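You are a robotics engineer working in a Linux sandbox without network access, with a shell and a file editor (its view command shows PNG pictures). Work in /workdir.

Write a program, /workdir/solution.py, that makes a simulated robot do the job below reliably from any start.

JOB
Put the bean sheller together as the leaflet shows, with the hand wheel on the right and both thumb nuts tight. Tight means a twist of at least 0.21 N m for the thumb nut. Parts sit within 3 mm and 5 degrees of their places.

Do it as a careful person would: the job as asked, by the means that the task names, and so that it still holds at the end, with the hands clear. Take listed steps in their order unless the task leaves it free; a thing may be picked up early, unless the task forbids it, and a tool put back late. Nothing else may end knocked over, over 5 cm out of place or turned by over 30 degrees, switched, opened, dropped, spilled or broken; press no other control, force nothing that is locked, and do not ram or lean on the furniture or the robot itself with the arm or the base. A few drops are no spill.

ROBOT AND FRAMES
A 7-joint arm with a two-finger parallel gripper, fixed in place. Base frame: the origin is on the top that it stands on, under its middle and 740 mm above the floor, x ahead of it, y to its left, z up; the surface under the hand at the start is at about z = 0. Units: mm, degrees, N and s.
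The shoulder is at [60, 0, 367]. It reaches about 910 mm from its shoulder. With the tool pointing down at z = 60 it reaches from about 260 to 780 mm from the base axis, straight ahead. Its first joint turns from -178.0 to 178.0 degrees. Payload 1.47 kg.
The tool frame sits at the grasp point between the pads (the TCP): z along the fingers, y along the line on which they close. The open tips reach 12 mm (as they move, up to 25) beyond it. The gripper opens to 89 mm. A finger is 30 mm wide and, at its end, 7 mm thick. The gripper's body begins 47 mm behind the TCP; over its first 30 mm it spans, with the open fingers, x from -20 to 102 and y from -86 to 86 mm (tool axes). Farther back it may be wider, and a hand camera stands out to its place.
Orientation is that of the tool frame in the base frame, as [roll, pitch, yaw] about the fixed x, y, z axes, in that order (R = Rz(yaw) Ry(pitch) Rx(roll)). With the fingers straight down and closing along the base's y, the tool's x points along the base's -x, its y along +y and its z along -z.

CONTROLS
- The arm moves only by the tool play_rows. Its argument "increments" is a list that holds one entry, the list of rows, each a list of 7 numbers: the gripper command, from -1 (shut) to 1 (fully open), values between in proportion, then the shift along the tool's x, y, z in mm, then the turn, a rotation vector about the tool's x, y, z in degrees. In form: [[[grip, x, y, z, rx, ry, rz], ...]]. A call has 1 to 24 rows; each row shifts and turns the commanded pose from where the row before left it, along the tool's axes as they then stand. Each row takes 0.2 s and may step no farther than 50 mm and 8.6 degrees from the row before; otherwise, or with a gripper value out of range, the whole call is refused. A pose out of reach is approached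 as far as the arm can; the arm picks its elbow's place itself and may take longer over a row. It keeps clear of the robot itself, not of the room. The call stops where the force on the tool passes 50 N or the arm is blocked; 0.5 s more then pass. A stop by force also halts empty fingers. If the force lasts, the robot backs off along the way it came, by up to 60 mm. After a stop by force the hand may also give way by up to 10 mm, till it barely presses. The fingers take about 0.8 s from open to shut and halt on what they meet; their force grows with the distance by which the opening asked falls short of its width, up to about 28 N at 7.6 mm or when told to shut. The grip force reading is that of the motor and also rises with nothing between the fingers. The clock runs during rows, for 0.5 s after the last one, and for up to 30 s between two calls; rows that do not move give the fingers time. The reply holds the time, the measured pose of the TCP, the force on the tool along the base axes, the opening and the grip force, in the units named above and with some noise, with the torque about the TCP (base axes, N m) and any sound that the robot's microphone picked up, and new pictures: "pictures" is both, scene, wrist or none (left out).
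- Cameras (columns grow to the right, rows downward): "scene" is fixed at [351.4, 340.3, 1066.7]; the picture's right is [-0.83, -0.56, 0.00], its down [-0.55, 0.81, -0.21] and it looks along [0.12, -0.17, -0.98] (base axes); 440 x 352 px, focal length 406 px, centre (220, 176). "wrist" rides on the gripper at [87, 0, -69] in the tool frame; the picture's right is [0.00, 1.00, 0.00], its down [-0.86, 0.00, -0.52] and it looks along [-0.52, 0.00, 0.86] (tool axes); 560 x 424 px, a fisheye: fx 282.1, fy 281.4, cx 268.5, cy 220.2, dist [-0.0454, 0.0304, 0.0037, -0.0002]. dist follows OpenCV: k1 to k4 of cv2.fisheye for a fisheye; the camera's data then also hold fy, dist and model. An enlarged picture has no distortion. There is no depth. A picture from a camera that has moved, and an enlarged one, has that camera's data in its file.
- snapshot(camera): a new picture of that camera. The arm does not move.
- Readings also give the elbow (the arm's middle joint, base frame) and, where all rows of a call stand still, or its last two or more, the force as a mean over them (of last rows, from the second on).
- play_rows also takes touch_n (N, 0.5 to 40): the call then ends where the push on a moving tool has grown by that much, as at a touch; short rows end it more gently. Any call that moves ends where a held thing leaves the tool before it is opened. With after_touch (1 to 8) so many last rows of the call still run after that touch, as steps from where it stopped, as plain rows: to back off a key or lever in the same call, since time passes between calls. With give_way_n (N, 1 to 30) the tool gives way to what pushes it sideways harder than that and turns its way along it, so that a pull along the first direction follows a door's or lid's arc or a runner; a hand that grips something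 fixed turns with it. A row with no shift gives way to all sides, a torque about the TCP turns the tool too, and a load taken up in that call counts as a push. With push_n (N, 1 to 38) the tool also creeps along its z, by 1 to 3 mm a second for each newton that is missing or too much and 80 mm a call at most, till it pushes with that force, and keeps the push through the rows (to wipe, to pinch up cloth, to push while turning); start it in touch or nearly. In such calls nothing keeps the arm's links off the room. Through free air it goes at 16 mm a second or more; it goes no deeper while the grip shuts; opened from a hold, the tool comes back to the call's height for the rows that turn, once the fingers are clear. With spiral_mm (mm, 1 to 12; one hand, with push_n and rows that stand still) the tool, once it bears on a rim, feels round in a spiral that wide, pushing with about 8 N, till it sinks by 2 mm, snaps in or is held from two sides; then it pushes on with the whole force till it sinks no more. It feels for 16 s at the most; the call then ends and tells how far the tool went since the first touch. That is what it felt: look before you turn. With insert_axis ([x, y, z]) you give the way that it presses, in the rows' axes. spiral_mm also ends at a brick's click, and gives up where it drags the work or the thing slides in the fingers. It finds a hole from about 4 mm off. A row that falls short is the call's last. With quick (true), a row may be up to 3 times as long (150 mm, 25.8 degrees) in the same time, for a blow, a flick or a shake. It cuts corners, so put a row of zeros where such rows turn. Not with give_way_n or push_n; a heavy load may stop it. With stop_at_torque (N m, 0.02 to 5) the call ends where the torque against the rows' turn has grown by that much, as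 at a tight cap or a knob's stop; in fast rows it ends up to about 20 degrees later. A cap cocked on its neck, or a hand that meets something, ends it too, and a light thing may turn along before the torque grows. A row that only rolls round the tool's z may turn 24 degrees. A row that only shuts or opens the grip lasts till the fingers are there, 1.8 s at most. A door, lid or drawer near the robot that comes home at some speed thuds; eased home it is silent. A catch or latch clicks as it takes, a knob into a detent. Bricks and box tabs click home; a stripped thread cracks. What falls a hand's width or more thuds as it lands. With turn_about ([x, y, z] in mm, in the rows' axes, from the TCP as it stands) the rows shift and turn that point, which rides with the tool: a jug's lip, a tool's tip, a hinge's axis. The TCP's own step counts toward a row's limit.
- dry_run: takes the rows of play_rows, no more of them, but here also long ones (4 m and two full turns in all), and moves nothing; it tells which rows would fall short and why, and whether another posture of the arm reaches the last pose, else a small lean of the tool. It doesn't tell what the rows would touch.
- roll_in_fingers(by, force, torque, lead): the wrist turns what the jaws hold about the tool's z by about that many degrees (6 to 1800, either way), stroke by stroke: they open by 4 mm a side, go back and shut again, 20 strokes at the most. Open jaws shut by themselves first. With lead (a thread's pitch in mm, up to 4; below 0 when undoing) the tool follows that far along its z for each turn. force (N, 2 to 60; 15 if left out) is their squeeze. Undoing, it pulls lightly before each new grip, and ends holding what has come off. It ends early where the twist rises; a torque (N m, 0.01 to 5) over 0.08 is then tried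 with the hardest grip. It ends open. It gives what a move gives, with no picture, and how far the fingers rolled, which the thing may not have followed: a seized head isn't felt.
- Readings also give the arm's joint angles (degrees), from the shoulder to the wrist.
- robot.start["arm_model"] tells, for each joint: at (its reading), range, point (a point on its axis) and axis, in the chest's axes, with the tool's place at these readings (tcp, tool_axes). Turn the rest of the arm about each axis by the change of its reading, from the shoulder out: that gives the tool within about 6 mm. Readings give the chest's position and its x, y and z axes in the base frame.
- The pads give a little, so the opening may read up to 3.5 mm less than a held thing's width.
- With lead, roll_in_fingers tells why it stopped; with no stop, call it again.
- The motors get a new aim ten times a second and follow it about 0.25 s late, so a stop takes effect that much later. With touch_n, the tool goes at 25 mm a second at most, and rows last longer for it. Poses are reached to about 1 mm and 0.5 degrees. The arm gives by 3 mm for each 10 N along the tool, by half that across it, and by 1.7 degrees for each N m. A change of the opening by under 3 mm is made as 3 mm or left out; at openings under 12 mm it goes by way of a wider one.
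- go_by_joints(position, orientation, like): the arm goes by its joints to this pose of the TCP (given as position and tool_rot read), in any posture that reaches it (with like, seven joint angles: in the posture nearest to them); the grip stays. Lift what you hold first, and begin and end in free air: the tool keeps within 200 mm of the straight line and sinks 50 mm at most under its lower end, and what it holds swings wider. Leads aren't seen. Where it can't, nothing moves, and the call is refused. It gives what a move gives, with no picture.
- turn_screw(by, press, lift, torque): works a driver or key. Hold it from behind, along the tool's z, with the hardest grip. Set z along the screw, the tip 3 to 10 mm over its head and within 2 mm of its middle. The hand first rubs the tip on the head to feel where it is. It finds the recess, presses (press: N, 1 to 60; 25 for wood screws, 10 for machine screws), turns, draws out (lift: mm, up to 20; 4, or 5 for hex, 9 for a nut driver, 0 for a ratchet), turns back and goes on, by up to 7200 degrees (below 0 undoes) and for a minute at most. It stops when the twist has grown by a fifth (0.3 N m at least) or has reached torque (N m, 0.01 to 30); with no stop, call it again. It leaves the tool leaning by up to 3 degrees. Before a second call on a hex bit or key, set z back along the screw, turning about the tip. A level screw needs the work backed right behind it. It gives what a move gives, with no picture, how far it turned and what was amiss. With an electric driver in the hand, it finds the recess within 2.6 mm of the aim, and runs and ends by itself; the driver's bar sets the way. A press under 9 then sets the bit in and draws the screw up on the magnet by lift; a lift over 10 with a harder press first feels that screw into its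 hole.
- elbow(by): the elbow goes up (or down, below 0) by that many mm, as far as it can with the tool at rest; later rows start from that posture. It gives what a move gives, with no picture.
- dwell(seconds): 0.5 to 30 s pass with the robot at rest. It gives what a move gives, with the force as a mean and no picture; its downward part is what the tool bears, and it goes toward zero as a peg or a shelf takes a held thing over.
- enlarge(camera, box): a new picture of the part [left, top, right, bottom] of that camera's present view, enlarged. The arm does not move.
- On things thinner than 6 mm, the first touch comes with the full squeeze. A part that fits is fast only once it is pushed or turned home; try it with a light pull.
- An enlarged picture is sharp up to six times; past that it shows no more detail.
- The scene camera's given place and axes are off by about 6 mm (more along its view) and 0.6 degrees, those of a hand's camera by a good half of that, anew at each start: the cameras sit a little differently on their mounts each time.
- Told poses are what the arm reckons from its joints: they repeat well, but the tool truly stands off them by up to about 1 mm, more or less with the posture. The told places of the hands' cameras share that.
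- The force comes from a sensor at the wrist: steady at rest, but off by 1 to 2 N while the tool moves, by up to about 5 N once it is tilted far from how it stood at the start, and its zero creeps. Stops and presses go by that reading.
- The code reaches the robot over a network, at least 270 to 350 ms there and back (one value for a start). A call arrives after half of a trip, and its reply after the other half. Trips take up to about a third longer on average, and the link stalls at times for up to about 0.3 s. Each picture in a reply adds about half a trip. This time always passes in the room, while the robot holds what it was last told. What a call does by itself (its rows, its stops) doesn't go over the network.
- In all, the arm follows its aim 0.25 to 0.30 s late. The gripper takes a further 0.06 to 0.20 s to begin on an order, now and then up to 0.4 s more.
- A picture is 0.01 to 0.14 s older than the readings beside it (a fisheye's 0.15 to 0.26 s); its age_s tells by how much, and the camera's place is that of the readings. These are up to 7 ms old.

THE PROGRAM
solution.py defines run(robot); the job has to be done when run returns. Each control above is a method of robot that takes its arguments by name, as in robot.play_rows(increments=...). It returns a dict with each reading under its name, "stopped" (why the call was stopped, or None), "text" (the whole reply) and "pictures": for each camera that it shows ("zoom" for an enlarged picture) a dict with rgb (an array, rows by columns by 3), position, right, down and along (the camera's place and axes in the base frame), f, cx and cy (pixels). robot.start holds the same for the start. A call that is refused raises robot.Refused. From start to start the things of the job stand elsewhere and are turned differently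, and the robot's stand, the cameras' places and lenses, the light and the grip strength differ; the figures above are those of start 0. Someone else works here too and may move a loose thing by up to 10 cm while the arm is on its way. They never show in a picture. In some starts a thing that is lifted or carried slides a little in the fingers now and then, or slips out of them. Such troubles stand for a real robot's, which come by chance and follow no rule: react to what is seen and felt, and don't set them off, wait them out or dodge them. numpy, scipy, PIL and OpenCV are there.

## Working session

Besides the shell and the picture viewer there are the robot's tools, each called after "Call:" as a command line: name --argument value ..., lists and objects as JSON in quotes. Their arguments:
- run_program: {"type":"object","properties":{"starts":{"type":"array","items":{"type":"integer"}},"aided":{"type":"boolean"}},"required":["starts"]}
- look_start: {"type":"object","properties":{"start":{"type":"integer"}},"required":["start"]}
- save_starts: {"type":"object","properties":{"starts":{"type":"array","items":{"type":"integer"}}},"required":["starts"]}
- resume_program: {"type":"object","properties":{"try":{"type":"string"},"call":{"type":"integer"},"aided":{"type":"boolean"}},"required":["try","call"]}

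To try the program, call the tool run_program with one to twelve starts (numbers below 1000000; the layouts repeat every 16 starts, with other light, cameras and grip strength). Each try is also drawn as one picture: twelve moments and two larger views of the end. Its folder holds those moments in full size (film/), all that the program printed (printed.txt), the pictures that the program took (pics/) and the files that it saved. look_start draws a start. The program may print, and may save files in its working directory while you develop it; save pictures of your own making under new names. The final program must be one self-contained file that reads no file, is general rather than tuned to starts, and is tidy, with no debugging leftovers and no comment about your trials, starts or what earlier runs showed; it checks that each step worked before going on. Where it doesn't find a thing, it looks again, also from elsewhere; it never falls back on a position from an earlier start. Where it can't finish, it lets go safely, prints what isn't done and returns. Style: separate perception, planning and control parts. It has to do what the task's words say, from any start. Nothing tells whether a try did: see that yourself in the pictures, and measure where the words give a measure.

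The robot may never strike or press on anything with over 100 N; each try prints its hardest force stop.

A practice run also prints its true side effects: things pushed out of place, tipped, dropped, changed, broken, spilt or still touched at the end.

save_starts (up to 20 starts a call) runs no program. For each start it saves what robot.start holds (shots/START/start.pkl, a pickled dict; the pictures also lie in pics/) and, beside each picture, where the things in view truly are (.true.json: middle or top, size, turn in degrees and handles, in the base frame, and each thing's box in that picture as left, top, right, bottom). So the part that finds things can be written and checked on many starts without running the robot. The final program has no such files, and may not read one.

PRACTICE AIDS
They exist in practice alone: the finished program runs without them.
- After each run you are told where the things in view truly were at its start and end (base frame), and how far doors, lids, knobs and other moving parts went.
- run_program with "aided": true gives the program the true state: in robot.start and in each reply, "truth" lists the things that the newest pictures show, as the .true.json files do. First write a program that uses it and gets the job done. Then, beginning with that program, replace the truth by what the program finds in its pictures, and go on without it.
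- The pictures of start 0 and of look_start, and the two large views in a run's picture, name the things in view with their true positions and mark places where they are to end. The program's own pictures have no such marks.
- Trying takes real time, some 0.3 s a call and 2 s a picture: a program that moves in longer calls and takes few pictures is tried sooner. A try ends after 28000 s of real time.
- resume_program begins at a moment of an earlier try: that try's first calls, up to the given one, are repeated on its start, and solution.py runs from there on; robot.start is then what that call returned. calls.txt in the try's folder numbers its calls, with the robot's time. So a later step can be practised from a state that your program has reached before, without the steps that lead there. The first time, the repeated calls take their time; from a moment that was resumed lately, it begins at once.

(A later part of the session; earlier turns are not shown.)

```bash
cd /workdir && cat src/15_parts.py src/20_vision.py
```

```text
# --------------------------------------------------------------------------
# The parts: how they lie, how they can be held and where they belong
# --------------------------------------------------------------------------

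@dataclass(eq=False)
class Grip:
    """The tool's pose in a part's frame. Only a grip that `fits` serves to build the part in."""
    tool: np.ndarray
    width: float
    cost: float
    fits: bool

    @property
    def opening(self):
        return self.width + 14


def grips_about(centre, closing, width, depths, leans=(-60, -45, -30, -20, -10, 0, 10, 20, 30, 45, 60), cost=0.0, fits=True):
    """Grips that close along one axis, from above or leaning, with the tips this far past the centre."""
    down = unit(closing * closing[2] - Z) if abs(closing[2]) < 0.99 else X
    upright = pose(rotation=np.array([np.cross(closing, down), closing, down]).T)
    return [Grip(pose(centre) @ upright @ turn(Y, lean) @ turn(Z, flip) @ shift(z=depth - tip_reach(width)),
                 width, cost + 0.6 * rank, fits)
            for rank, depth in enumerate(depths) for lean in leans for flip in (0, 180)]


def grips_round(centre, closing, width, depths=(4, -1)):
    """Grips from all round one axis, to stand a fallen part up."""
    return grips_about(centre, closing, width, depths, range(-180, 180, 15), cost=1.5, fits=False)


@dataclass(eq=False)
class Kind:
    name: str
    shape: Shape
    colour: str
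    grips: list = field(default_factory=list)
    alike: list = field(default_factory=lambda: [np.eye(4)])
    fallen: list = field(default_factory=list)
    upright: np.ndarray = field(default_factory=lambda: np.eye(4))

    def lying(self, attitude):
        """The pose on the table, with its middle over the origin, for a rotation of the shape."""
        middle = carry(attitude, self.shape.middle)
        return shift(-middle[0], -middle[1], -self.shape.lowest(attitude)) @ attitude


def roller_kind(name, colour, wheel):
    grips = []
    for roll, x in itertools.product((0, -20, 20, -40, 40), (18, 0, -18)):
        off_balance = abs(x - 18 * wheel) / 18
        grips += grips_about((x, 0, 0), turn(X, roll)[:3, 1], 27.1, (7, 2), cost=1.5 * off_balance)
    ends = (0,) if wheel else (0, 180)
    alike = [turn(X, roll) @ turn(Z, end) for end in ends for roll in (0, -20, 20, -40, 40)]
    return Kind(name, roller_shape(colour, wheel), colour, grips, alike, upright=turn(Y, -8.4 * wheel))


END_FOR_END = [np.eye(4), turn(Z, 180)]
FRAME = Kind("frame", frame_shape(), "green")
REST = Kind("roller rest", rest_shape(), "brown", alike=END_FOR_END)
LEAFLET = Kind("leaflet", leaflet_shape(), "white")
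BEARING = Kind("bearing", bearing_shape(), "brass",
               grips_about((0, 0, 20), X, 19.1, (4, 0)) + grips_round((0, 0, 15), X, 19.1)
               + grips_round((0, 0, 17), Y, 34.2),
               END_FOR_END, [turn(Y, 90), turn(X, 90), turn(X, 180)])
DRIVE_ROLLER = roller_kind("drive roller", "black", wheel=True)
PRESSURE_ROLLER = roller_kind("pressure roller", "cream", wheel=False)
CHUTE = Kind("chute", chute_shape(), "grey",
             grips_about((0, 0, 66), X, 60.2, (7,)) + grips_round((0, 0, 64), X, 60.2)
             + grips_round((0, 0, 34), X, 39.4) + grips_round((0, 0, 34), Y, 12.2),
             END_FOR_END, [turn(X, 79.3), turn(Y, 87.9), turn(X, 180)])
GUARD = Kind("guard", guard_shape(), "green",
             grips_about((0, -2.65, 27), Y, 13.9, (9, 3, -1))
             + grips_about((0, -2.65, 27), X, 55.8, (9, 3, -1), cost=0.5))
NUT = Kind("thumb nut", nut_shape(), "black",
           [replace(grip, fits=grip.fits and abs(grip.tool[2, 2]) > 0.999)
            for yaw in range(0, 180, 30)
            for grip in grips_about((0, 0, 12), turn(Z, yaw)[:3, 0], 27.9, (5, -1), range(-135, 136, 15))],
           [turn(Z, yaw) for yaw in range(0, 360, 30)], [turn(X, 180), turn(X, 90)])


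@dataclass(eq=False)
class Seat:
    """Where a part belongs in the frame, how far above that it enters, and how high it is let go."""
    name: str
    kind: Kind
    place: np.ndarray
    entry: float
    release: float = 0.0


def bearing_seats(name, floor):
    return [Seat(f"{side} {name} bearing", BEARING, shift(x, SLOT_Y, floor), POST_TOP - floor, POST_TOP - floor - 19)
            for side, x in (("left", -POST_X), ("right", POST_X))]


def roller_seat(kind, floor):
    return Seat(kind.name, kind, shift(0, SLOT_Y, floor + SHAFT_HEIGHT), 23.0)


UPPER_FLOOR = SLOT_FLOOR + BEARING_HEIGHT
SEATS = [*bearing_seats("lower", SLOT_FLOOR), roller_seat(DRIVE_ROLLER, SLOT_FLOOR),
         *bearing_seats("upper", UPPER_FLOOR), roller_seat(PRESSURE_ROLLER, UPPER_FLOOR),
         Seat("chute", CHUTE, shift(0, SOCKET_Y, BASE_TOP), 14.0),
         Seat("guard", GUARD, shift(0, STUD_Y - GUARD_HOLE_Y, POST_TOP), STUD_TOP - POST_TOP),
         *[Seat(f"{side} thumb nut", NUT, shift(x, STUD_Y, POST_TOP + GUARD_TOP), STUD_TOP - POST_TOP - GUARD_TOP)
           for side, x in (("left", -POST_X), ("right", POST_X))]]


@dataclass(eq=False)
class Thing:
    kind: Kind
    place: np.ndarray

    @property
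    def middle(self):
        return carry(self.place, self.kind.shape.middle)

    @property
    def body(self):
        return self.kind.shape, self.place


@dataclass
class World:
    """What is known of the table: loose things, built-in parts, other clutter and the walls."""
    things: list = field(default_factory=list)
    built: dict = field(default_factory=dict)
    clutter: list = field(default_factory=list)
    table_edges: list = field(default_factory=list)
    walls: list = field(default_factory=list)

    def of_kind(self, kind):
        return [thing for thing in self.things if thing.kind is kind]

    @property
    def frame(self):
        return self.of_kind(FRAME)[0]

    def built_bodies(self):
        return [(seat.kind.shape, self.frame.place @ place) for seat, place in self.built.items()]

    def bodies(self, without=None):
        return [thing.body for thing in self.things if thing is not without] + self.built_bodies()


@dataclass
class Load:
    """A part in the fingers, with its pose in the tool's frame."""
    kind: Kind
    place: np.ndarray
    grip: Grip


# --------------------------------------------------------------------------
# Perception: pictures and edge fitting
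# --------------------------------------------------------------------------

class Camera:
    """A camera's lens and told pose; `mount` corrects the latter."""

    def __init__(self, picture, mount=None):
        axes = np.array([picture["right"], picture["down"], picture["along"]], float).T
        self.told = pose(picture["position"], Rotation.from_matrix(axes).as_matrix())
        self.mount = np.eye(4) if mount is None else mount
        self.focal = np.array([picture["f"], picture.get("fy", picture["f"])], float)
        self.centre = np.array([picture["cx"], picture["cy"]], float) - 0.5
        self.fisheye = picture["dist"] if picture.get("model") == "fisheye" else None
        self.size = np.array(picture["rgb"].shape[1::-1])

    @property
    def camera(self):
        return self.told @ self.mount

    def _bend(self, angle):
        return angle * (1 + sum(k * angle ** (2 * i + 2) for i, k in enumerate(self.fisheye)))

    def project(self, points):
        local = carry(inverse(self.camera), points)
        if self.fisheye is None:
            flat = local[..., :2] / np.maximum(local[..., 2:], 1e-3)
        else:
            off_axis = np.maximum(np.linalg.norm(local[..., :2], axis=-1, keepdims=True), 1e-9)
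            flat = local[..., :2] / off_axis * self._bend(np.arctan2(off_axis, local[..., 2:]))
        return flat * self.focal + self.centre

    def rays(self, pixels):
        flat = (np.asarray(pixels, float) - self.centre) / self.focal
        if self.fisheye is None:
            local = unit(np.concatenate([flat, np.ones_like(flat[..., :1])], -1))
        else:
            angles = np.linspace(0, 1.6, 400)
            angle = np.interp(np.linalg.norm(flat, axis=-1, keepdims=True), self._bend(angles), angles)
            local = np.concatenate([unit(flat) * np.sin(angle), np.cos(angle)], -1)
        return local @ self.camera[:3, :3].T

    def on_level(self, pixels, height):
        """Where the pixels' rays meet the level plane at that height."""
        eye, rays = self.camera[:3, 3], self.rays(pixels)
        return eye + rays * ((height - eye[2]) / np.minimum(rays[..., 2:], -1e-3))

    def shows(self, pixels, border=0):
        return ((pixels >= border) & (pixels <= self.size - 1 - border)).all(-1)

    def pixels_per_mm(self, point):
        return self.focal[0] / np.linalg.norm(point - self.camera[:3, 3])


class View(Camera):
    """A picture with its camera, and the (shape, pose) pairs of the hand that block the view."""

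    def __init__(self, picture, mount=None, hidden_by=()):
        super().__init__(picture, mount)
        self.rgb = picture["rgb"]
        self.hidden_by = list(hidden_by)
        self.smooth = cv2.GaussianBlur(self.rgb.astype(np.float32), (0, 0), 0.9)
        self.edge_fields = {}

    def sample(self, pixels, image=None):
        pixels = pixels.astype(np.float32)
        return cv2.remap(self.smooth if image is None else image, pixels[..., 0], pixels[..., 1],
                         cv2.INTER_LINEAR, borderMode=cv2.BORDER_REPLICATE)

    def edge_field(self, slack):
        slack = 1.5 * 1.4 ** max(round(np.log(slack / 1.5) / np.log(1.4)), 0)
        if slack not in self.edge_fields:
            self.edge_fields[slack] = EdgeField(self, slack)
        return self.edge_fields[slack]


def depth_along(bodies, eye, rays):
    """The nearest hit of each ray on any of the (shape, pose) pairs."""
    depth = np.full(len(rays), np.inf)
    for shape, place in bodies:
        towards = carry(place, shape.middle) - eye
        near = np.linalg.norm(np.cross(rays, towards), axis=1) < shape.radius
        if near.any():
            hits, _ = shape.cast(carry(inverse(place), eye), rays[near] @ place[:3, :3])
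            depth[near] = np.minimum(depth[near], hits)
    return depth


@dataclass
class Outline:
    """Points on the edges that a shape should show in a view, in the shape's frame."""
    points: np.ndarray
    tangents: np.ndarray
    contour: np.ndarray
    edge: np.ndarray
    share: np.ndarray


def outline(shape, place, view, others=(), spacing=7.0):
    eye = carry(inverse(place), view.camera[:3, 3])
    start, end = shape.corners[shape.edges[:, 0]], shape.corners[shape.edges[:, 1]]
    facing = np.einsum("ijk,ik->ij", shape.edge_normals, eye - start) > 0
    wanted = (facing[:, 0] != facing[:, 1]) | (facing.all(1) & (shape.sharp | shape.drawn))
    lengths = np.linalg.norm(np.cross(end - start, unit(start - eye)), axis=1) * wanted
    scale = view.pixels_per_mm(carry(place, shape.middle))
    ends = np.cumsum(lengths)
    marks = np.arange(0.37, ends[-1], max(spacing / scale, ends[-1] / 1500))
    edge = np.searchsorted(ends, marks)
    share = 1 - (ends[edge] - marks) / lengths[edge]
    points = start[edge] + (end - start)[edge] * share[:, None]
    tangents = unit(end - start)[edge]
    keep = view.shows(view.project(carry(place, points)), 4)
    points, tangents, edge, share = points[keep], tangents[keep], edge[keep], share[keep]

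    distance = np.linalg.norm(points - eye, axis=1)
    across = unit(np.cross(tangents, points - eye)) * 0.08
    left, left_normal = shape.cast(eye, unit(points + across - eye))
    right, right_normal = shape.cast(eye, unit(points - across - eye))
    with np.errstate(invalid="ignore"):
        step = np.abs(left - right) > 2.0
    crease = np.einsum("ij,ij->i", left_normal, right_normal) < 0.8
    keep = (np.maximum(left, right) > distance - 0.4) & (step | crease | shape.drawn[edge])
    covered = depth_along(list(others) + view.hidden_by, view.camera[:3, 3],
                          unit(points - eye) @ place[:3, :3].T)
    keep &= covered > distance - 0.5
    contour = np.isinf(np.maximum(left, right))
    return Outline(points[keep], tangents[keep], contour[keep], edge[keep], share[keep])


class EdgeMatch:
    """The picture's edges that lie near an outline, searched across each of its points."""
    KEPT = 3
    LEAST_CONTRAST = 0.011

    def __init__(self, view, lines, place, reach):
        self.view, self.lines = view, lines
        points = carry(place, lines.points)
        self.origin = view.project(points)
        along = unit(view.project(points + 0.1 * lines.tangents @ place[:3, :3].T) - self.origin)
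        self.normal = along[:, ::-1] * (1, -1)
        steps = np.arange(-np.ceil(reach) - 2, np.ceil(reach) + 2.1)
        grid = self.origin[:, None] + self.normal[:, None] * steps[:, None]
        profile = sum(view.sample(grid + along[:, None] * slide) for slide in (-3, -1.5, 0, 1.5, 3)) / 5
        slope = np.linalg.norm(profile[:, 2:] - profile[:, :-2], axis=2) / 2
        level = np.linalg.norm(profile[:, 1:-1], axis=2)[:, 1:-1] + 60
        before, here, after = slope[:, :-2], slope[:, 1:-1], slope[:, 2:]
        contrast = np.where((here >= before) & (here > after), here / level, 0)
        offsets = steps[2:-2] + 0.5 * (before - after) / np.minimum(before - 2 * here + after, -1e-6)
        best = np.argsort(-contrast, axis=1)[:, :self.KEPT]
        self.offsets = np.take_along_axis(offsets, best, 1)
        contrast = np.take_along_axis(contrast, best, 1)
        self.strength = np.where(contrast > self.LEAST_CONTRAST,
                                 np.minimum(contrast / 0.04, 1) * np.sqrt(contrast / (contrast[:, :1] + 1e-9)), 0)

    def residuals(self, place, spread):
        """Each point's miss in pixels and its weight; spread is the miss still expected."""
        moved = np.einsum("ij,ij->i", self.view.project(carry(place, self.lines.points)) - self.origin,
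                          self.normal)
        misses = self.offsets - moved[:, None]
        weights = self.strength * np.exp(-0.5 * (misses / spread) ** 2)
        pick = weights.argmax(1)[:, None]
        return np.take_along_axis(misses, pick, 1)[:, 0], np.take_along_axis(weights, pick, 1)[:, 0]

    def gradient(self, place):
        """How each point's pixel moves across its edge per mm that it shifts in the base frame."""
        points = carry(place, self.lines.points)
        here = self.view.project(points)
        return np.stack([np.einsum("ij,ij->i", self.view.project(points + 0.01 * axis) - here, self.normal)
                         for axis in np.eye(3)], 1) / 0.01


class EdgeField:
    """How well each place of a picture suits an edge of each direction, within `slack` pixels."""
    DIRECTIONS = 8

    def __init__(self, view, slack):
        self.view = view
        self.shrink = min(1.0, 1.5 / slack)
        small = cv2.resize(view.smooth, None, fx=self.shrink, fy=self.shrink, interpolation=cv2.INTER_AREA)
        level = np.linalg.norm(small, axis=2) + 60
        along_x, along_y = (cv2.Sobel(small, -1, *order) / 8 for order in ((1, 0), (0, 1)))
        whole = (along_x ** 2 + along_y ** 2).sum(2) + 1e-6
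        maps = []
        for angle in np.arange(self.DIRECTIONS) * np.pi / self.DIRECTIONS:
            power = ((np.cos(angle) * along_x + np.sin(angle) * along_y) ** 2).sum(2)
            contrast = np.sqrt(power) / level
            suits = (contrast ** 2 / (contrast ** 2 + 0.025 ** 2) * (power / whole) ** 3).astype(np.float32)
            maps.append(cv2.GaussianBlur(suits, (0, 0), 0.6 * slack * self.shrink))
        self.maps = np.array(maps)

    def scores(self, lines, places):
        """The mean suit of an outline at each of several poses that differ little."""
        points = np.einsum("pij,nj->pni", places[:, :3, :3], lines.points) + places[:, None, :3, 3]
        pixels = self.view.project(points)
        middle = len(places) // 2
        along = self.view.project(points[middle] + 0.1 * lines.tangents @ places[middle, :3, :3].T) - pixels[middle]
        direction = np.round(np.arctan2(along[:, 0], -along[:, 1]) / np.pi * self.DIRECTIONS).astype(int)
        cells = np.clip(((pixels + 0.5) * self.shrink).astype(int), 0, np.array(self.maps.shape[:0:-1]) - 1)
        return self.maps[direction % self.DIRECTIONS, cells[..., 1], cells[..., 0]].mean(1)
```

```bash
cd /workdir && cat src/22_fit.py src/40_kin.py src/42_plan.py src/50_arm.py
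```

```text
# --------------------------------------------------------------------------
# Perception: the pose of a known shape
# --------------------------------------------------------------------------

@dataclass
class Leeway:
    """How far a pose may be off, along and about given axes; their z is the normal of its plane of play."""
    shifts: tuple
    turns: tuple
    axes: np.ndarray = field(default_factory=lambda: np.eye(3))

    def stiffness(self):
        both = np.kron(np.eye(2), self.axes)
        return both @ np.diag(np.r_[self.shifts, np.radians(self.turns)] ** -2.0) @ both.T


ON_TABLE = Leeway((5, 5, 0.3), (0.1, 0.1, 5))
ANYHOW = Leeway((5, 5, 5), (3, 3, 3))


@dataclass
class Fit:
    """A fitted pose, the share of its edges that the pictures bear out, and what they tell of it."""
    place: np.ndarray
    support: float = 0.0
    information: np.ndarray = None


def nudged(place, pivot, step):
    return pose(pivot) @ twist(step) @ pose(-pivot) @ place


def offset_between(start, end, pivot):
    change = end @ inverse(start)
    return np.r_[carry(change, pivot) - pivot, rotation_vector(change)]


def search(shape, place, view, others, reach, swing, axes=np.eye(3)):
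    """The pose within reach (mm) and swing (degrees) in a plane whose outline suits the picture best."""
    pivot = carry(place, shape.middle)
    scale = view.pixels_per_mm(pivot)
    while True:
        step = reach / 6
        lines = outline(shape, place, view, others, spacing=max(6, shape.radius * scale / 18))
        if len(lines.points) < 10:
            return place
        count = int(min(np.radians(swing) * 0.7 * shape.radius / step + 0.9, 10))
        turned = np.array([nudged(place, pivot, np.r_[0, 0, 0, axes[:, 2] * np.radians(swing) * i / max(count, 1)])
                           for i in range(-count, count + 1)])
        shifts = box(range(-6, 7), range(-6, 7), (0,)) * step
        places = np.repeat(turned, len(shifts), 0)
        places[:, :3, 3] += np.tile(shifts @ axes.T, (len(turned), 1))
        place = places[view.edge_field(step * scale).scores(lines, places).argmax()]
        if step < 1 or step * scale < 2:
            return place
        reach, swing = 1.5 * step, 1.5 * swing / max(count, 1)


def refine(shape, start, views, others, leeway, guess=None):
    """Pull a shape's outline on to the edges in the views, against the leeway about the guess."""
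    guess = start if guess is None else guess
    place, pivot, stiffness = start, carry(guess, shape.middle), leeway.stiffness()
    for slack in (1.4, 0.7, 0.4):
        matches = []
        for view in views:
            lines, scale = outline(shape, place, view, others), view.pixels_per_mm(pivot)
            if len(lines.points) >= 10:
                matches.append((EdgeMatch(view, lines, place, 1.5 * slack * scale + 2), scale))
        if not matches:
            return Fit(start)
        for _ in range(4):
            information, pull, borne_out = np.zeros((6, 6)), np.zeros(6), []
            for match, scale in matches:
                misses, weights = match.residuals(place, max(0.7 * slack * scale, 1.0))
                borne_out.append(weights)
                gradient = match.gradient(place)
                rows = np.c_[gradient, np.cross(carry(place, match.lines.points) - pivot, gradient)]
                weights = weights / max(0.2 * scale, 0.7) ** 2 / max(len(weights) / 100, 2)
                information += rows.T @ (rows * weights[:, None])
                pull += rows.T @ (weights * misses)
            pull -= stiffness @ offset_between(guess, place, pivot)
            place = nudged(place, pivot, np.linalg.solve(information + stiffness, pull))
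    return Fit(place, float(np.concatenate(borne_out).mean()), information)


def calibrate(shape, place, views):
    """The camera's true seat on the hand, and the pose of a thing on the table seen from several sides."""
    mount = np.eye(4)
    posture_error = np.linalg.inv(Leeway((0.4, 0.4, 0.4), (0.06, 0.06, 0.06)).stiffness())
    for reach in (9, 2):
        pivot = carry(place, shape.middle)
        information, pull = np.zeros((12, 12)), np.zeros(12)
        information[:6, :6] = Leeway((4, 4, 4), (0.4, 0.4, 0.4)).stiffness()
        pull[:6] = -information[:6, :6] @ offset_between(np.eye(4), mount, np.zeros(3))
        information[6:, 6:] = Leeway((20, 20, 0.01), (0.01, 0.01, 20)).stiffness()
        for view in views:
            view.mount = mount
            fit = refine(shape, search(shape, place, view, (), reach, 2), [view], (), ANYHOW)
            if fit.support < 0.3:
                continue
            weight = np.linalg.inv(np.linalg.inv(fit.information + ANYHOW.stiffness()) + posture_error)
            axes, arm = view.camera[:3, :3], pivot - view.camera[:3, 3]
            rows = np.c_[np.block([[axes, np.cross(axes.T, arm).T], [np.zeros((3, 3)), axes]]), -np.eye(6)]
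            information += rows.T @ weight @ rows
            pull -= rows.T @ weight @ offset_between(place, fit.place, pivot)
        step = np.linalg.solve(information, pull)
        mount, place = mount @ twist(step[:6]), nudged(place, pivot, step[6:])
    return mount, place


# --------------------------------------------------------------------------
# Planning: the arm's kinematics
# --------------------------------------------------------------------------

SHOULDER = np.array([60.0, 0, 367])
JOINT_POINTS = SHOULDER + np.array([(0, 0, 0), (0, 0, 0), (0, 0, 293), (52.5, 0, 293), (-25, 0, 635.5),
                                    (-25, 0, 635.5), (-101, 0, 732.5)])
JOINT_AXES = np.array([Z, Y, Z, Y, Z, Y, Z])
JOINT_LOW = np.array([-165, -110, -165, 4, -168, -88, -166])
JOINT_HIGH = np.array([165, 112, 165, 179, 168, 168, 166])
ARM_BALLS = [(3, (52.5, 0, 293), 75), (4, (-25, 0, 380), 60), (4, (-25, 0, 470), 55), (5, (-25, 0, 560), 70),
             (5, (-25, 0, 635.5), 80), (6, (-101, 0, 635.5), 65)]
TOOL_AT_ZERO = pose(SHOULDER + (-101, 0, 882.3), np.diag([-1.0, -1, 1]))
POINTING_DOWN = pose(rotation=np.diag([-1.0, 1, -1]))
CAMERA_ON_TOOL = pose((87, 0, -68.5), unit(np.array([Y, (-0.855, 0, -0.5185), (-0.5185, 0, 0.855)])).T)


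def forward(joints):
    """The tool's pose for seven joint angles, and the centres of the balls that stand for the arm."""
    links = [np.eye(4)]
    for point, axis, angle in zip(JOINT_POINTS, JOINT_AXES, joints):
        links.append(links[-1] @ pose(point) @ turn(axis, angle) @ pose(-point))
    balls = [carry(links[link], SHOULDER + point) for link, point, _ in ARM_BALLS]
    return links[-1] @ TOOL_AT_ZERO, np.array(balls)


def postures(tool):
    """Joint angles that reach a pose, one set for each of many angles of the last joint."""
    tool_x, tool_y, along = tool[:3, :3].T
    on_axis = tool[:3, 3] - 246.8 * along
    outward = on_axis - SHOULDER
    in_plane = np.arctan2(-(outward @ tool_y), outward @ tool_x)
    last = np.tile(in_plane + np.radians(np.arange(-180, 180, 1.5)), 2)
    branch = np.repeat([1, -1], len(last) // 2)[:, None]
    offset = np.cos(last)[:, None] * tool_x - np.sin(last)[:, None] * tool_y
    sixth_axis = np.cross(offset, along)
    to_wrist = outward - 76 * offset
    span = np.linalg.norm(to_wrist, axis=1)
    upper, lower = np.hypot(293, 52.5), np.hypot(342.5, 77.5)
    with np.errstate(invalid="ignore"):
        fourth = (np.arccos((span ** 2 - upper ** 2 - lower ** 2) / (2 * upper * lower))
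                  + np.arctan2(52.5, 293) + np.arctan2(77.5, 342.5))
        cos4, sin4 = np.cos(fourth)[:, None], np.sin(fourth)[:, None]
        across, ahead = 52.5 * cos4 - 293 * sin4 - 77.5, 52.5 * sin4 + 293 * cos4 + 342.5
        flat = to_wrist - sixth_axis * np.einsum("ij,ij->i", to_wrist, sixth_axis)[:, None]
        share = ahead / np.linalg.norm(flat, axis=1, keepdims=True)
        fifth_axis = unit(flat) * share + np.cross(sixth_axis, unit(flat)) * branch * np.sqrt(1 - share ** 2)
    forearm_x = (to_wrist - fifth_axis * ahead) / across
    fourth_axis = np.cross(fifth_axis, forearm_x)
    third_axis = fifth_axis * cos4 - forearm_x * sin4

    def swing(start, end, axis):
        return np.arctan2((np.cross(start, end) * axis).sum(-1), (start * end).sum(-1))

    lean = np.where((np.cross(Z, third_axis) * fourth_axis).sum(1) >= 0, 1, -1)
    second_axis = unit(np.cross(Z, third_axis)) * lean[:, None]
    joints = wrap(np.degrees(np.stack([
        swing(Y, second_axis, Z), swing(Z, third_axis, second_axis), swing(second_axis, fourth_axis, third_axis),
        fourth, swing(fourth_axis, sixth_axis, fifth_axis), swing(fifth_axis, along, sixth_axis), last], 1)))
    return joints[((joints >= JOINT_LOW) & (joints <= JOINT_HIGH)).all(1)]


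def awkwardness(joints):
    """How far postures are from the plain one: elbow up, wrist unturned, joints off their limits."""
    joints = np.atleast_2d(joints)
    room = np.minimum(joints - JOINT_LOW, JOINT_HIGH - joints)
    return ((joints[:, 2] / 25) ** 2 + np.minimum((joints[:, 4] / 45) ** 2, 5)
            + (np.maximum(1 - room / 12, 0) ** 2).sum(1) + 0.3 * (joints[:, 6] / 150) ** 2)


def posture(tool, near=None):
    """The best joint angles for a pose, or those nearest to given ones; None if out of reach."""
    options = postures(tool)
    if not len(options):
        return None
    cost = awkwardness(options) if near is None else ((options - near) ** 2).sum(1)
    return options[cost.argmin()]


# --------------------------------------------------------------------------
# Planning: free room, grips and routes
# --------------------------------------------------------------------------

TRAVEL_HEIGHT = 138.0
LIFT = 12.0
STEEPEST = 62.0
PRESS_OPENING = 13.5
BALL_RADII = np.array([radius for _, _, radius in ARM_BALLS], float)
TUCKED = posture(shift(400, 0, 400) @ turn(Z, 180) @ POINTING_DOWN)


@lru_cache(maxsize=None)
def hand_points(opening):
    fingers = finger_pieces(opening)
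    return np.vstack([surface_points(fingers[0::3] + fingers[1::3], 5),
                      surface_points(fingers[2::3] + [HAND_BODY], 7), surface_points(HAND_FITTINGS, 14)])


class Room:
    """Tells how much room the robot has to spare, beyond a margin round each thing."""
    AMPLE = 25.0

    def __init__(self, world, without=None):
        margins = {FRAME: 1.0, REST: 2.0, LEAFLET: 4.0}
        solids = [(*thing.body, margins.get(thing.kind, 3.0)) for thing in world.things if thing is not without]
        solids += [(*body, 1.0) for body in world.built_bodies()] + [(*body, 6.0) for body in world.clutter]
        solids += [(STAND, np.eye(4), 2.0), (ARM_BASE, np.eye(4), 2.0)]
        self.solids = [(shape, inverse(place), margin) for shape, place, margin in solids]
        self.middles = np.array([carry(place, shape.middle) for shape, place, _ in solids])
        self.radii = np.array([shape.radius + margin for shape, _, margin in solids])
        self.walls = world.walls

    def spare(self, points, radii=0.0):
        radii = np.broadcast_to(radii, len(points))
        least = min([self.AMPLE] + [(points @ normal - radii).min() - offset - 15 for normal, offset in self.walls])
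        nearest = np.clip(self.middles, points.min(0), points.max(0))
        close = np.linalg.norm(nearest - self.middles, axis=1) - self.radii - radii.max() < self.AMPLE
        for shape, to_shape, margin in itertools.compress(self.solids, close):
            if shape is ARM_BASE and radii.any():
                continue
            local = carry(to_shape, points)
            near = np.maximum(shape.low - local, local - shape.high).max(1) - radii - margin < least
            if near.any():
                least = min(least, (shape.distance(local[near]) - radii[near]).min() - margin)
        return least

    def for_hand(self, tool, opening):
        points = carry(tool, hand_points(round(opening)))
        return self.spare(points) if points[:, 2].min() > 1.5 else -1.0

    def for_load(self, tool, load):
        return self.spare(carry(tool @ load.place, load.kind.shape.skin)) if load else self.AMPLE

    def for_arm(self, joints):
        return self.spare(forward(joints)[1], BALL_RADII)


def lowest_point(tool, opening, load=None):
    hand = carry(tool, hand_points(round(opening)))[:, 2].min()
    return min(hand, load.kind.shape.lowest(tool @ load.place)) if load else hand


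def tilt(tool):
    return angle_between(tool[:3, 2], -Z)


def between(start, end, step=15.0):
    count = int(np.linalg.norm(end[:3, 3] - start[:3, 3]) / step) + 1
    return [blend(start, end, i / count) for i in range(count + 1)]


@dataclass
class Station:
    """A pose for the tool among the things, and the pose and posture above from which it gets there."""
    tool: np.ndarray
    hover: np.ndarray
    joints: np.ndarray
    cost: float


def station(room, tool, hover, opening, spare=Room.AMPLE):
    """The station for a straight way between hover and tool, or None if that is blocked or out of reach."""
    spare = min(spare, room.for_hand(tool, opening))
    low = posture(tool) if spare > 0 else None
    high = None if low is None else posture(hover, low)
    if high is None or np.abs(high - low).max() > 60:
        return None
    for place in between(tool, hover)[1:]:
        spare = min(spare, room.for_hand(place, opening))
        if spare <= 0:
            return None
    spare = min(spare, room.for_arm(low), room.for_arm(high))
    cost = tilt_cost(tool) + awkwardness([low, high]).max() + 3 * (1 - min(spare / 12, 1)) ** 2
    return Station(tool, hover, high, cost) if spare > 0 else None


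def tilt_cost(tool):
    return (tilt(tool) / 25) ** 2


def table_station(room, kind, place, grip):
    """The station at which a part that lies at this place is picked up or put down."""
    tool, load = place @ grip.tool, Load(kind, inverse(grip.tool), grip)
    if tilt(tool) > STEEPEST or not clears(kind, grip):
        return None
    hover = tool @ shift(z=(TRAVEL_HEIGHT - lowest_point(tool, grip.width, load)) / tool[2, 2])
    found = station(room, tool, hover, grip.opening)
    if found and all(room.for_load(step, load) > -1.5 for step in between(shift(z=LIFT) @ tool, hover)):
        return found
    return None


@lru_cache(maxsize=None)
def clears(kind, grip):
    """Whether the hand keeps off the part itself, but for the pads' faces."""
    return kind.shape.distance(carry(grip.tool, hand_points(round(grip.width + 5)))).min() > 1.0


def seat_station(room, seat, place, load):
    """The station at which a held part goes straight down to where it is let go."""
    tool, opening = shift(z=seat.release) @ place @ inverse(load.place), load.grip.width + 8
    hover = shift(z=TRAVEL_HEIGHT - lowest_point(tool, opening, load)) @ tool
    if tilt(tool) > 50 or room.for_load(hover, load) <= 0:
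        return None
    return station(room, tool, hover, opening)


def press_station(room, place, near):
    """The station at which the finger tips, astride the posts, bear on a seated bearing's flanges."""
    stations = []
    for lean, flip in itertools.product((0, -8, 8, -16, 16, -30, 30), (90, -90)):
        tips = place @ shift(z=BEARING_HEIGHT) @ turn(X, lean) @ turn(Z, flip) @ POINTING_DOWN
        tool = shift(z=15 * np.sin(np.radians(abs(lean)))) @ tips @ shift(z=-tip_reach(PRESS_OPENING))
        hover = shift(z=TRAVEL_HEIGHT - lowest_point(tool, PRESS_OPENING)) @ tool
        found = station(room, tool, hover, PRESS_OPENING + 2)
        if found:
            stations.append((found.cost + 0.2 * abs(lean) + 0.004 * np.abs(found.joints - near).max(), found))
    return min(stations, key=lambda entry: entry[0])[1] if stations else None


@dataclass
class Transfer:
    """One pick and place; `seat` is None where the part is only set down in a better way."""
    thing: Thing
    grip: Grip
    pick: Station
    goal: np.ndarray
    put: Station
    seat: Seat
    cost: float


def best_transfer(room, thing, grips, goals, put_station, seat=None):
    """The cheapest way to bring a thing to one of the goal poses with one of the grips."""
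    options = [(grip.cost + tilt_cost(thing.place @ grip.tool) + tilt_cost(goal @ grip.tool), grip, goal)
               for grip in grips if tilt(thing.place @ grip.tool) < STEEPEST
               for goal in goals if tilt(goal @ grip.tool) < STEEPEST]
    picks, puts, best = {}, {}, None
    for least, grip, goal in sorted(options, key=lambda option: option[0]):
        if best and least >= best.cost - 1:
            break
        if grip not in picks:
            picks[grip] = table_station(room, thing.kind, thing.place, grip)
        if not picks[grip]:
            continue
        key = (grip.width, *np.round(goal @ grip.tool, 1).flat)
        if key not in puts:
            puts[key] = put_station(goal, grip)
        if puts[key]:
            cost = grip.cost + picks[grip].cost + puts[key].cost
            if not best or cost < best.cost:
                best = Transfer(thing, grip, picks[grip], goal, puts[key], seat, cost)
    return best


def plan_fitting(world, thing, seat, shunned=()):
    room, kind = Room(world, thing), thing.kind
    return best_transfer(room, thing, [grip for grip in kind.grips if grip.fits and grip not in shunned],
                         [world.frame.place @ seat.place @ same for same in kind.alike],
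                         lambda goal, grip: seat_station(room, seat, goal, Load(kind, inverse(grip.tool), grip)), seat)


def free_spots(world, room, thing):
    """Spots in easy reach with room for the part and for the hand above it, the nearer ones first."""
    spots = []
    for radius, bearing in itertools.product(range(280, 601, 30), range(-90, 91, 5)):
        spot = carry(pose(SHOULDER * X) @ turn(Z, bearing), radius * X)
        if all(spot @ normal - offset > 90 for normal, offset in world.table_edges):
            low = room.spare(np.array([spot + 20 * Z]), max(thing.kind.shape.radius, 30) + 20)
            high = room.spare(circle(spot + 110 * Z, 75), 25)
            if min(low, high) > 0:
                way = np.linalg.norm(spot - thing.middle) + np.linalg.norm(spot - world.frame.middle)
                spots.append((0.1 * way - 3 * (low + high) + 0.3 * abs(radius - 400), spot))
    chosen = []
    for _, spot in sorted(spots, key=lambda entry: entry[0]):
        if all(np.linalg.norm(spot - other) > 70 for other in chosen + [thing.middle]):
            chosen.append(spot)
    return chosen[:3]


def plan_setting_down(world, thing, shunned=()):
    """Move a part that can't be built in as it lies to a free spot, as near to upright as one move allows."""
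    room, kind = Room(world, thing), thing.kind
    grips = [grip for grip in kind.grips if grip not in shunned]
    leaning = angle_between(thing.place[:3, 2], Z)
    attitudes = [kind.upright] + [fallen for fallen in kind.fallen if angle_between(fallen[:3, 2], Z) < leaning - 45]
    for attitude, spot in itertools.product(attitudes, free_spots(world, room, thing)):
        goals = [pose(spot) @ turn(Z, yaw) @ kind.lying(attitude) @ same
                 for yaw in range(0, 360, 45) for same in kind.alike if abs(same[2, 2]) < 0.999 or same[0, 0] > 0.999]
        transfer = best_transfer(room, thing, grips, goals, lambda goal, grip: table_station(room, kind, goal, grip))
        if transfer:
            return transfer
    return None


def plan_route(room, start, end, opening, load=None):
    """Postures that lead from one posture to another by straight moves of the joints, or None."""
    def spare(joints):
        tool, balls = forward(joints)
        return min(room.for_hand(tool, opening), room.for_load(tool, load), room.spare(balls, BALL_RADII),
                   lowest_point(tool, opening, load) - TRAVEL_HEIGHT + 16)

    def free(a, b):
        if (*a, *b) not in tested:
            wanted = min(8.0, spare(a) - 1, spare(b) - 1)
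            count = int(np.abs((b - a) * (1, 1, 1, 1, 0.5, 0.5, 0.25)).max() / 1.5) + 2
            tested[(*a, *b)] = all(spare(joints) > wanted for joints in np.linspace(a, b, count)[1:-1])
        return tested[(*a, *b)]

    def escapes(joints):
        tool, tucked = forward(joints)[0], np.r_[heading(forward(joints)[0][:3, 3] - SHOULDER), TUCKED[1:6], joints[6]]
        raised = [(posture(shift(z=rise) @ tool, joints), rise) for rise in (40, 100, 180, 260)]
        ways = [([], 0)] + [([high], rise) for high, rise in raised if high is not None and spare(high) > 0]
        if spare(tucked) > 0:
            ways += [(way + [tucked], cost + 300) for way, cost in ways]
        return ways

    tested = {}
    pairs = sorted(itertools.product(escapes(start), escapes(end)), key=lambda pair: pair[0][1] + pair[1][1])
    for (out, _), (back, _) in pairs:
        route = [start, *out, *back[::-1], end]
        if all(free(a, b) for a, b in zip(route, route[1:])):
            return [joints for a, b in zip(route, route[1:])
                    for joints in np.linspace(a, b, int(np.abs(b - a)[:4].max() / 50) + 2)[1:]]
    return None


# --------------------------------------------------------------------------
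# Control: the arm, the fingers and the hand camera
# --------------------------------------------------------------------------

class Trouble(Exception):
    """A step did not work."""


class Arm:
    """Moves the robot and keeps its readings; `aim` is the pose that it was last told."""
    FULL_OPENING = 88.8
    GIVE = 0.3  # mm that the arm yields for each newton

    def __init__(self, robot):
        self.robot, self.command = robot, 1.0
        self._note(robot.start)
        self.aim = self.tool
        self.camera = Camera(robot.start["pictures"]["wrist"])
        self.camera_on_tool = inverse(self.tool) @ self.camera.told

    def _note(self, reply):
        self.tool = pose(reply["position"], Rotation.from_euler("xyz", reply["tool_rot"], degrees=True).as_matrix())
        self.joints = np.array(reply["joint angles"], float)
        self.force = np.array(reply["force"], float)
        self.opening, self.stopped, self.reply = reply["grip_width"], reply["stopped"], reply

    def _arrive(self, reply, target):
        """Note a move's end and tell whether it got to its target."""
        self._note(reply)
        miss = offset_between(target, self.tool, target[:3, 3])
        there = not self.stopped and np.linalg.norm(miss[:3]) < 2.5 and np.linalg.norm(miss[3:]) < np.radians(1.5)
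        self.aim = target if there else self.tool
        return there

    def _rows(self, start, target, step):
        swing = np.degrees(rotation_vector(inverse(start) @ target))
        way = target[:3, 3] - start[:3, 3]
        count = int(max(np.linalg.norm(way) / step, np.linalg.norm(swing) / 6)) + 1
        return [[self.command, *(way / count @ blend(start, target, i / count)[:3, :3]).tolist(),
                 *(swing / count).tolist()] for i in range(count)]

    def line(self, target, step=30.0, **options):
        """Go straight to a pose, in rows no longer than `step`."""
        start, rows = self.aim, self._rows(self.aim, target, step)
        for first in range(0, len(rows), 24):
            reply = self.robot.play_rows(increments=[rows[first:first + 24]], **options)
            if not self._arrive(reply, blend(start, target, min((first + 24) / len(rows), 1))):
                return False
        return True

    def push_down(self, height, most):
        """Push straight down until the tool is as low as `height` or the force reaches `most`."""
        while self.tool[2, 3] > height + 0.4 and self.force[2] < most:
            step = np.clip(min((most + 3 - self.force[2]) * self.GIVE, self.tool[2, 3] - height + 1), 1, 8)
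            target = shift(z=-step) @ self.aim
            self._note(self.robot.play_rows(increments=[self._rows(self.aim, target, 3)]))
            self.aim = self.tool if self.stopped else target
            if self.stopped:
                break
        return self.tool[2, 3] - height

    def ease_off(self):
        """Take back a push, so that the tool stays where it is but no longer presses."""
        target = shift(z=self.tool[2, 3] - self.aim[2, 3]) @ self.aim
        self.line(target, 4)

    def swing(self, joints):
        """Go to a posture by the joints, or along the same way by rows if that is refused."""
        target = forward(joints)[0]
        try:
            reply = self.robot.go_by_joints(
                position=target[:3, 3].tolist(), like=joints.tolist(),
                orientation=Rotation.from_matrix(target[:3, :3]).as_euler("xyz", degrees=True).tolist())
        except self.robot.Refused:
            way = np.linspace(self.joints, joints, int(np.abs(joints - self.joints).max() / 25) + 2)[1:]
            return all(self.line(forward(step)[0]) for step in way)
        return self._arrive(reply, target)

    def open_to(self, width):
        self.command = float(np.clip(2 * width / self.FULL_OPENING - 1, -1, 1))
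        self._note(self.robot.play_rows(increments=[[[self.command, 0, 0, 0, 0, 0, 0]]]))

    def shut(self):
        self.open_to(0)

    def roll(self, **options):
        reply = self.robot.roll_in_fingers(**options)
        self._note(reply)
        self.aim, self.command = self.tool, 2 * self.opening / self.FULL_OPENING - 1
        return reply["text"]

    def _view(self, reply, name):
        return View(reply["pictures"][name], self.camera.mount, [(hand_shape(round(self.opening)), self.tool)])

    def look(self):
        return self._view(self.robot.snapshot(camera="wrist"), "wrist")

    def look_closely(self, points, margin):
        """An enlarged picture of these points and the margin (mm) round them, or None if they are out of view."""
        camera = self.camera
        camera.told = self.tool @ self.camera_on_tool
        pixels = camera.project(points)
        middle = (pixels.min(0) + pixels.max(0)) / 2
        if not camera.shows(middle, 5):
            return None
        half = np.maximum(np.ptp(pixels, axis=0) / 2 + margin * camera.pixels_per_mm(points.mean(0)), 35)
        corners = np.r_[np.maximum(middle - half, 0), np.minimum(middle + half, camera.size)]
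        return self._view(self.robot.enlarge(camera="wrist", box=corners.astype(int).tolist()), "zoom")
```

```bash
cd /workdir && cat dev/job0.py lib.py build.py t4.py && cat solution.py
```

```text
import pickle,traceback,time
np.set_printoptions(suppress=True,precision=2,linewidth=170)
KN={'sheller frame':FRAME,'roller bearing':BEARING,'drive roller':DRIVE_ROLLER,'pressure roller':PRESSURE_ROLLER,'feed chute':CHUTE,'finger guard':GUARD,'thumb nut':NUT,'sheller leaflet':LEAFLET,'roller rest':REST}
def PT(t,z=0): return shift(t['centre'][0],t['centre'][1],z)@turn(Z,t['yaw'])
def thing_of(t):
    k=KN[t['name']];c=t['centre']
    if k is DRIVE_ROLLER: T=PT(t,36)@shift(-8) if c[2]>33 else PT(t)@k.lying(k.upright)
    elif k is PRESSURE_ROLLER: T=PT(t,c[2])
    else: T=PT(t)
    return Thing(k,T)
LOG=open('log.txt','w');SHOTS=[]
def log(*a): print(*a,file=LOG,flush=True)
def six(a,b,axes=np.eye(3),pivot=None):
    d=offset_between(a,b,a[:3,3] if pivot is None else pivot);return np.r_[d[:3]@axes,np.degrees(d[3:]@axes)].round(2)
class Tap:
    def __init__(s,r): s.r=r;s.start=r.start;s.Refused=r.Refused;s.n=0;s.last=r.start
    def __getattr__(s,name):
        def f(**k):
            try: r=getattr(s.r,name)(**k)
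            except s.r.Refused as e: log('   REFUSED',name,e);raise
            s.n+=1
            if 'position' in r: s.last=r
            l=s.last;s.truth=r.get('truth')
            for p in r.get('pictures',{}).values(): SHOTS.append(dict(p,call=s.n,truth=r.get('truth'),tool=pose(l['position'],Rotation.from_euler('xyz',l['tool_rot'],degrees=True).as_matrix()),opening=l['grip_width']))
            if r.get('stopped') and 'as much as was asked' not in r['stopped']: log('   #',s.n,name,r['stopped'][:150])
            return r
        return f
class Job:
    def __init__(s,robot): s.arm=Arm(robot);s.world=World();s.load=None;s.robot=robot
    def travel(s,joints,without=None):
        a=s.arm;r=plan_route(Room(s.world,without),a.joints,joints,a.opening,s.load)
        if r is None: raise Trouble('no route')
        for q in r:
            if not a.swing(q): log('swing short',a.joints,q,six(forward(q)[0],a.tool))
    def survey(s):
        a=s.arm;a.line(shift(0,0,400-a.tool[2,3])@a.tool);tr={}
        for az in range(-98,71,42):
            a.swing(posture(shift(60,0,0)@turn(Z,az)@shift(330,0,400)@turn(Z,90)@POINTING_DOWN));a.look()
            for t in s.robot.truth:
                if t['name'] in KN: tr[(t['name'],tuple(t['centre']))]=t
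        w=s.world;w.things=[thing_of(t) for t in tr.values()];L=w.of_kind(LEAFLET)[0].place
        for nrm,p in((-L[:3,1],carry(L,(0,105,0))),(L[:3,0],carry(L,(-560,0,0)))): w.walls.append((nrm,nrm@p))
        w.table_edges=w.walls+[(L[:3,1],L[:3,1]@carry(L,(0,-690,0)))]
        F=w.frame;az=heading(F.middle-SHOULDER);V=[]
        for j7,z in((120,330),(0,300),(-120,330)):
            s.travel(posture(pose(F.middle*[1,1,0]+[0,0,z])@turn(Z,az+180-j7)@POINTING_DOWN))
            V.append(a.look_closely(carry(F.place,FRAME.shape.corners),12))
        a.camera.mount,F.place=calibrate(FRAME.shape,F.place,V)
        log('mount',six(np.eye(4),a.camera.mount))
    def held(s): return [(s.load.kind.shape,s.arm.tool@s.load.place)] if s.load else []
    def measure(s,th):
        sh=th.kind.shape;v=s.arm.look_closely(carry(th.place,sh.corners),14);o=s.world.bodies(th)+s.held()
        f=refine(sh,search(sh,th.place,v,o,9,6),[v],o,Leeway((5,5,.6),(.15,.15,5)))
        log(' measure',th.kind.name,len(SHOTS)-1,six(th.place,f.place,th.place[:3,:3]),round(f.support,2));th.place=f.place
    def measure_load(s):
        a,l=s.arm,s.load;sh=l.kind.shape;v=a.look_closely(carry(a.tool@l.place,sh.corners),12);ax=a.tool[:3,[2,0,1]];g=a.tool@l.place
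        f=refine(sh,search(sh,g,v,(),6,8,ax),[v],(),Leeway((4,4,.5),(.7,.7,4),ax))
        log(' load',len(SHOTS)-1,six(g,f.place,a.tool[:3,:3]),round(f.support,2));l.place=inverse(a.tool)@f.place
    def pick(s,t):
        a=s.arm;th=t.thing
        s.travel(t.pick.joints);a.open_to(t.grip.opening);s.measure(th)
        tool=th.place@t.grip.tool
        a.line(tool@shift(z=-35));ok=a.line(tool,10,touch_n=5);a.shut()
        log(' grip',ok,a.opening,six(tool,a.tool),a.reply['force'])
        s.load=Load(th.kind,inverse(t.grip.tool),t.grip);s.world.things.remove(th)
        a.line(shift(z=LIFT)@tool,6);a.line(t.pick.hover);log(' lifted',a.opening,a.reply['force'])
    def insert(s,t):
        a,w,seat=s.arm,s.world,t.seat;rel=inverse(w.frame.place)@t.goal
        s.travel(t.put.joints);s.measure_load();s.measure(w.frame)
        goal=w.frame.place@rel;st=seat_station(Room(w),seat,goal,s.load);F=w.frame.place[:3,:3]
        err=lambda: six(goal,a.tool@s.load.place,F)
        T=goal@inverse(s.load.place)
        a.line(st.hover);a.line(shift(z=seat.entry+4)@T);log(' entry',err())
        ok=a.line(shift(z=seat.release-1.5)@T,3,touch_n=4);log(' down',ok,err(),a.reply['force'],'call',s.robot.n)
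        if seat.kind is NUT:
            for i in range(3):
                txt=a.roll(by=1800,force=15,torque=0.3,lead=1.0);log(' roll',err(),a.opening,a.joints,txt.split('fingers rolled')[-1].replace('\n',' '))
                if a.stopped: break
        elif seat.kind is BEARING:
            if err()[2]>seat.entry-4.5: raise Trouble('jam')
            left=a.push_down(T[2,3]+seat.release,40);log(' pushed',err(),a.force);a.ease_off()
        elif err()[2]>2: raise Trouble('stuck')
        a.open_to(s.load.grip.width+8);s.load=None
        a.line(shift(z=st.hover[2,3]-a.aim[2,3])@a.aim)
        if seat.kind is BEARING:
            ps=press_station(Room(w),goal,a.joints);s.travel(ps.joints);a.open_to(PRESS_OPENING)
            a.line(shift(z=seat.entry)@ps.tool);a.line(ps.tool,3,touch_n=4);log(' top',six(ps.tool,a.tool,F),a.opening)
            left=a.push_down(ps.tool[2,3]+2,40);log(' slid',round(left,1),a.force);left=a.push_down(ps.tool[2,3]-3,min(a.force[2]+10,42));log(' pressed',six(ps.tool,a.tool,F),a.force,a.opening)
            a.ease_off();a.line(ps.hover)
        s.measure(w.frame);goal=w.frame.place@rel
        sh=seat.kind.shape;v=a.look_closely(carry(goal,sh.corners),14);o=w.bodies()
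        f=refine(sh,goal,[v],o,Leeway((1,1,1),(2,2,2)));log(' check',len(SHOTS)-1,six(goal,f.place,F),round(f.support,2))
        w.built[seat]=rel
    def run(s):
        s.survey()
        for seat in SEATS:
            c=[p for p in (plan_fitting(s.world,t,seat) for t in s.world.of_kind(seat.kind)) if p];t=min(c,key=lambda p:p.cost)
            log(seat.name,'call',s.robot.n,t.thing.middle,round(t.cost,1),round(tilt(t.pick.tool)),t.pick.joints.round(),t.put.joints.round())
            s.pick(t);s.insert(t)
def run(robot):
    try: Job(Tap(robot)).run()
    except Exception: log(traceback.format_exc()[-1200:]);print('crash')
    pickle.dump(SHOTS,open('shots.pkl','wb'))
import glob,pickle,sys,time
for _f in sorted(glob.glob('/workdir/src/*.py')): exec(compile(open(_f).read(),_f,'exec'))
np.set_printoptions(suppress=True,precision=2,linewidth=170)
def load(pat): return pickle.load(open(glob.glob(f'/workdir/runs/{pat}/shots.pkl')[0],'rb'))
def save(name,rgb): cv2.imwrite(f'/workdir/v/{name}.png',np.ascontiguousarray(np.clip(rgb,0,255).astype(np.uint8)[...,::-1]))
def grid(ims,cols):
    h=max(i.shape[0] for i in ims);w=max(i.shape[1] for i in ims)
    W=np.zeros((h*((len(ims)+cols-1)//cols),w*cols,3),np.uint8)
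    for k,i in enumerate(ims): W[k//cols*h:k//cols*h+i.shape[0],k%cols*w:k%cols*w+i.shape[1]]=np.clip(i,0,255)
    return W
def P(x,y,yaw,z=0): return shift(x,y,z)@turn(Z,yaw)
def PT(t,z=0): return P(t['centre'][0],t['centre'][1],t['yaw'],z)
def overlay(v,bodies,k=1.0,gamma=.8,col=(255,0,0),others=()):
    im=cv2.resize((255*(v.rgb/255)**gamma).astype(np.uint8),None,fx=k,fy=k,interpolation=cv2.INTER_CUBIC)
    for sh,T in bodies:
        L=outline(sh,T,v,[b for b in bodies if b[1] is not T]+list(others),spacing=4/k)
        for u in (v.project(carry(T,L.points))+.5)*k-.5: cv2.circle(im,tuple(np.round(u*8).astype(int)),6,col,-1,cv2.LINE_AA,3)
    return im
def truth_of(S):
    out={}
    for p in S:
        for t in p.get('truth') or []: out[(t['name'],tuple(t['centre']))]=t
    return list(out.values())
import sys,glob
files=sorted(glob.glob('src/*.py'))
extra=sys.argv[1:]
open('solution.py','w').write(''.join(open(f).read() for f in files+extra))
exec(open('lib.py').read())
import json
KN={'sheller frame':FRAME,'roller bearing':BEARING,'drive roller':DRIVE_ROLLER,'pressure roller':PRESSURE_ROLLER,'feed chute':CHUTE,'finger guard':GUARD,'thumb nut':NUT,'sheller leaflet':LEAFLET,'roller rest':REST}
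def thing_of(t):
    k=KN[t['name']];c=t['centre']
    if k is DRIVE_ROLLER: T=PT(t,36)@shift(-8) if c[2]>33 else PT(t)@k.lying(k.upright)
    elif k is PRESSURE_ROLLER: T=PT(t,c[2])
    else: T=PT(t)
    return Thing(k,T)
def layout(n):
    w=World([thing_of(t) for t in truth_of(load(f'01[14]_start{96+n}')) if t['name'] in KN])
    L=w.of_kind(LEAFLET)[0].place
    for nrm,p in((-L[:3,1],carry(L,(0,105,0))),(L[:3,0],carry(L,(-560,0,0)))): w.walls.append((nrm,nrm@p))
    w.table_edges=w.walls+[(L[:3,1],L[:3,1]@carry(L,(0,-690,0)))]
    return w
if __name__=='__main__':
  for n in eval(sys.argv[1]):
    w=layout(n);out=[];t0=time.time();q=TUCKED
    for seat in SEATS:
        c=[p for p in (plan_fitting(w,t,seat) for t in w.of_kind(seat.kind)) if p]
        if not c:
            t1=time.time();c2=[p for p in (plan_setting_down(w,t) for t in w.of_kind(seat.kind)) if p]
            if c2:
                p=min(c2,key=lambda p:p.cost);out.append(f'[STAGE {p.cost:.1f} t{tilt(p.pick.tool):.0f} {p.goal[:2,3].round()} {time.time()-t1:.0f}s]');p.thing.place=p.goal;c=[p for p in [plan_fitting(w,p.thing,seat)] if p]
        if not c: out.append(f'{seat.kind.name[:5]}:'+('NONE' if w.of_kind(seat.kind) else '-'));th=(w.of_kind(seat.kind) or [None])[0]
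        else:
            p=min(c,key=lambda p:p.cost);th=p.thing
            r1=plan_route(Room(w),q,p.pick.joints,p.grip.opening);r2=plan_route(Room(w,th),p.pick.joints,p.put.joints,p.grip.width,Load(th.kind,inverse(p.grip.tool),p.grip));q=p.put.joints
            out.append(f'{seat.kind.name[:5]}:{p.cost:.1f} t{tilt(p.pick.tool):.0f}/{tilt(p.put.tool):.0f} r{len(r1 or [])}{len(r2 or [])}')
        if th: w.things.remove(th)
        w.built[seat]=seat.place
    print(n,round(time.time()-t0),' | '.join(o for o in out if 'NONE' in o or 'STAGE' in o or float(o.split(':')[1].split()[0])>6))
import numpy as np
from scipy.spatial.transform import Rotation as R
np.set_printoptions(suppress=True,precision=1,linewidth=200)
def run(robot):
    r=robot.start
    def mv(v,w=(0,0,0),n=1):
        nonlocal r
        M=R.from_euler('xyz',r['tool_rot'],degrees=True).as_matrix()
        r=robot.play_rows(increments=[[[-1,*(np.array(v)@M/n).tolist(),*(np.array(w)@M/n).tolist()]]*n]);return r['position']+r['tool_rot']
    print(r['position'],r['tool_rot'])
    for name,v,w,k,n in(('z',(0,0,1.3),(0,0,0),10,1),('x',(.25,0,0),(0,0,0),12,1),('y',(0,.25,0),(0,0,0),12,1),('z',(0,0,7.3),(0,0,0),8,3),('rx',(0,0,0),(.2,0,0),8,1)):
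        a=np.array([mv(v,w,n) for i in range(k)]).T
        print(name)
        for row in a: print('  ',row if np.ptp(row)>.05 else row[0])
```

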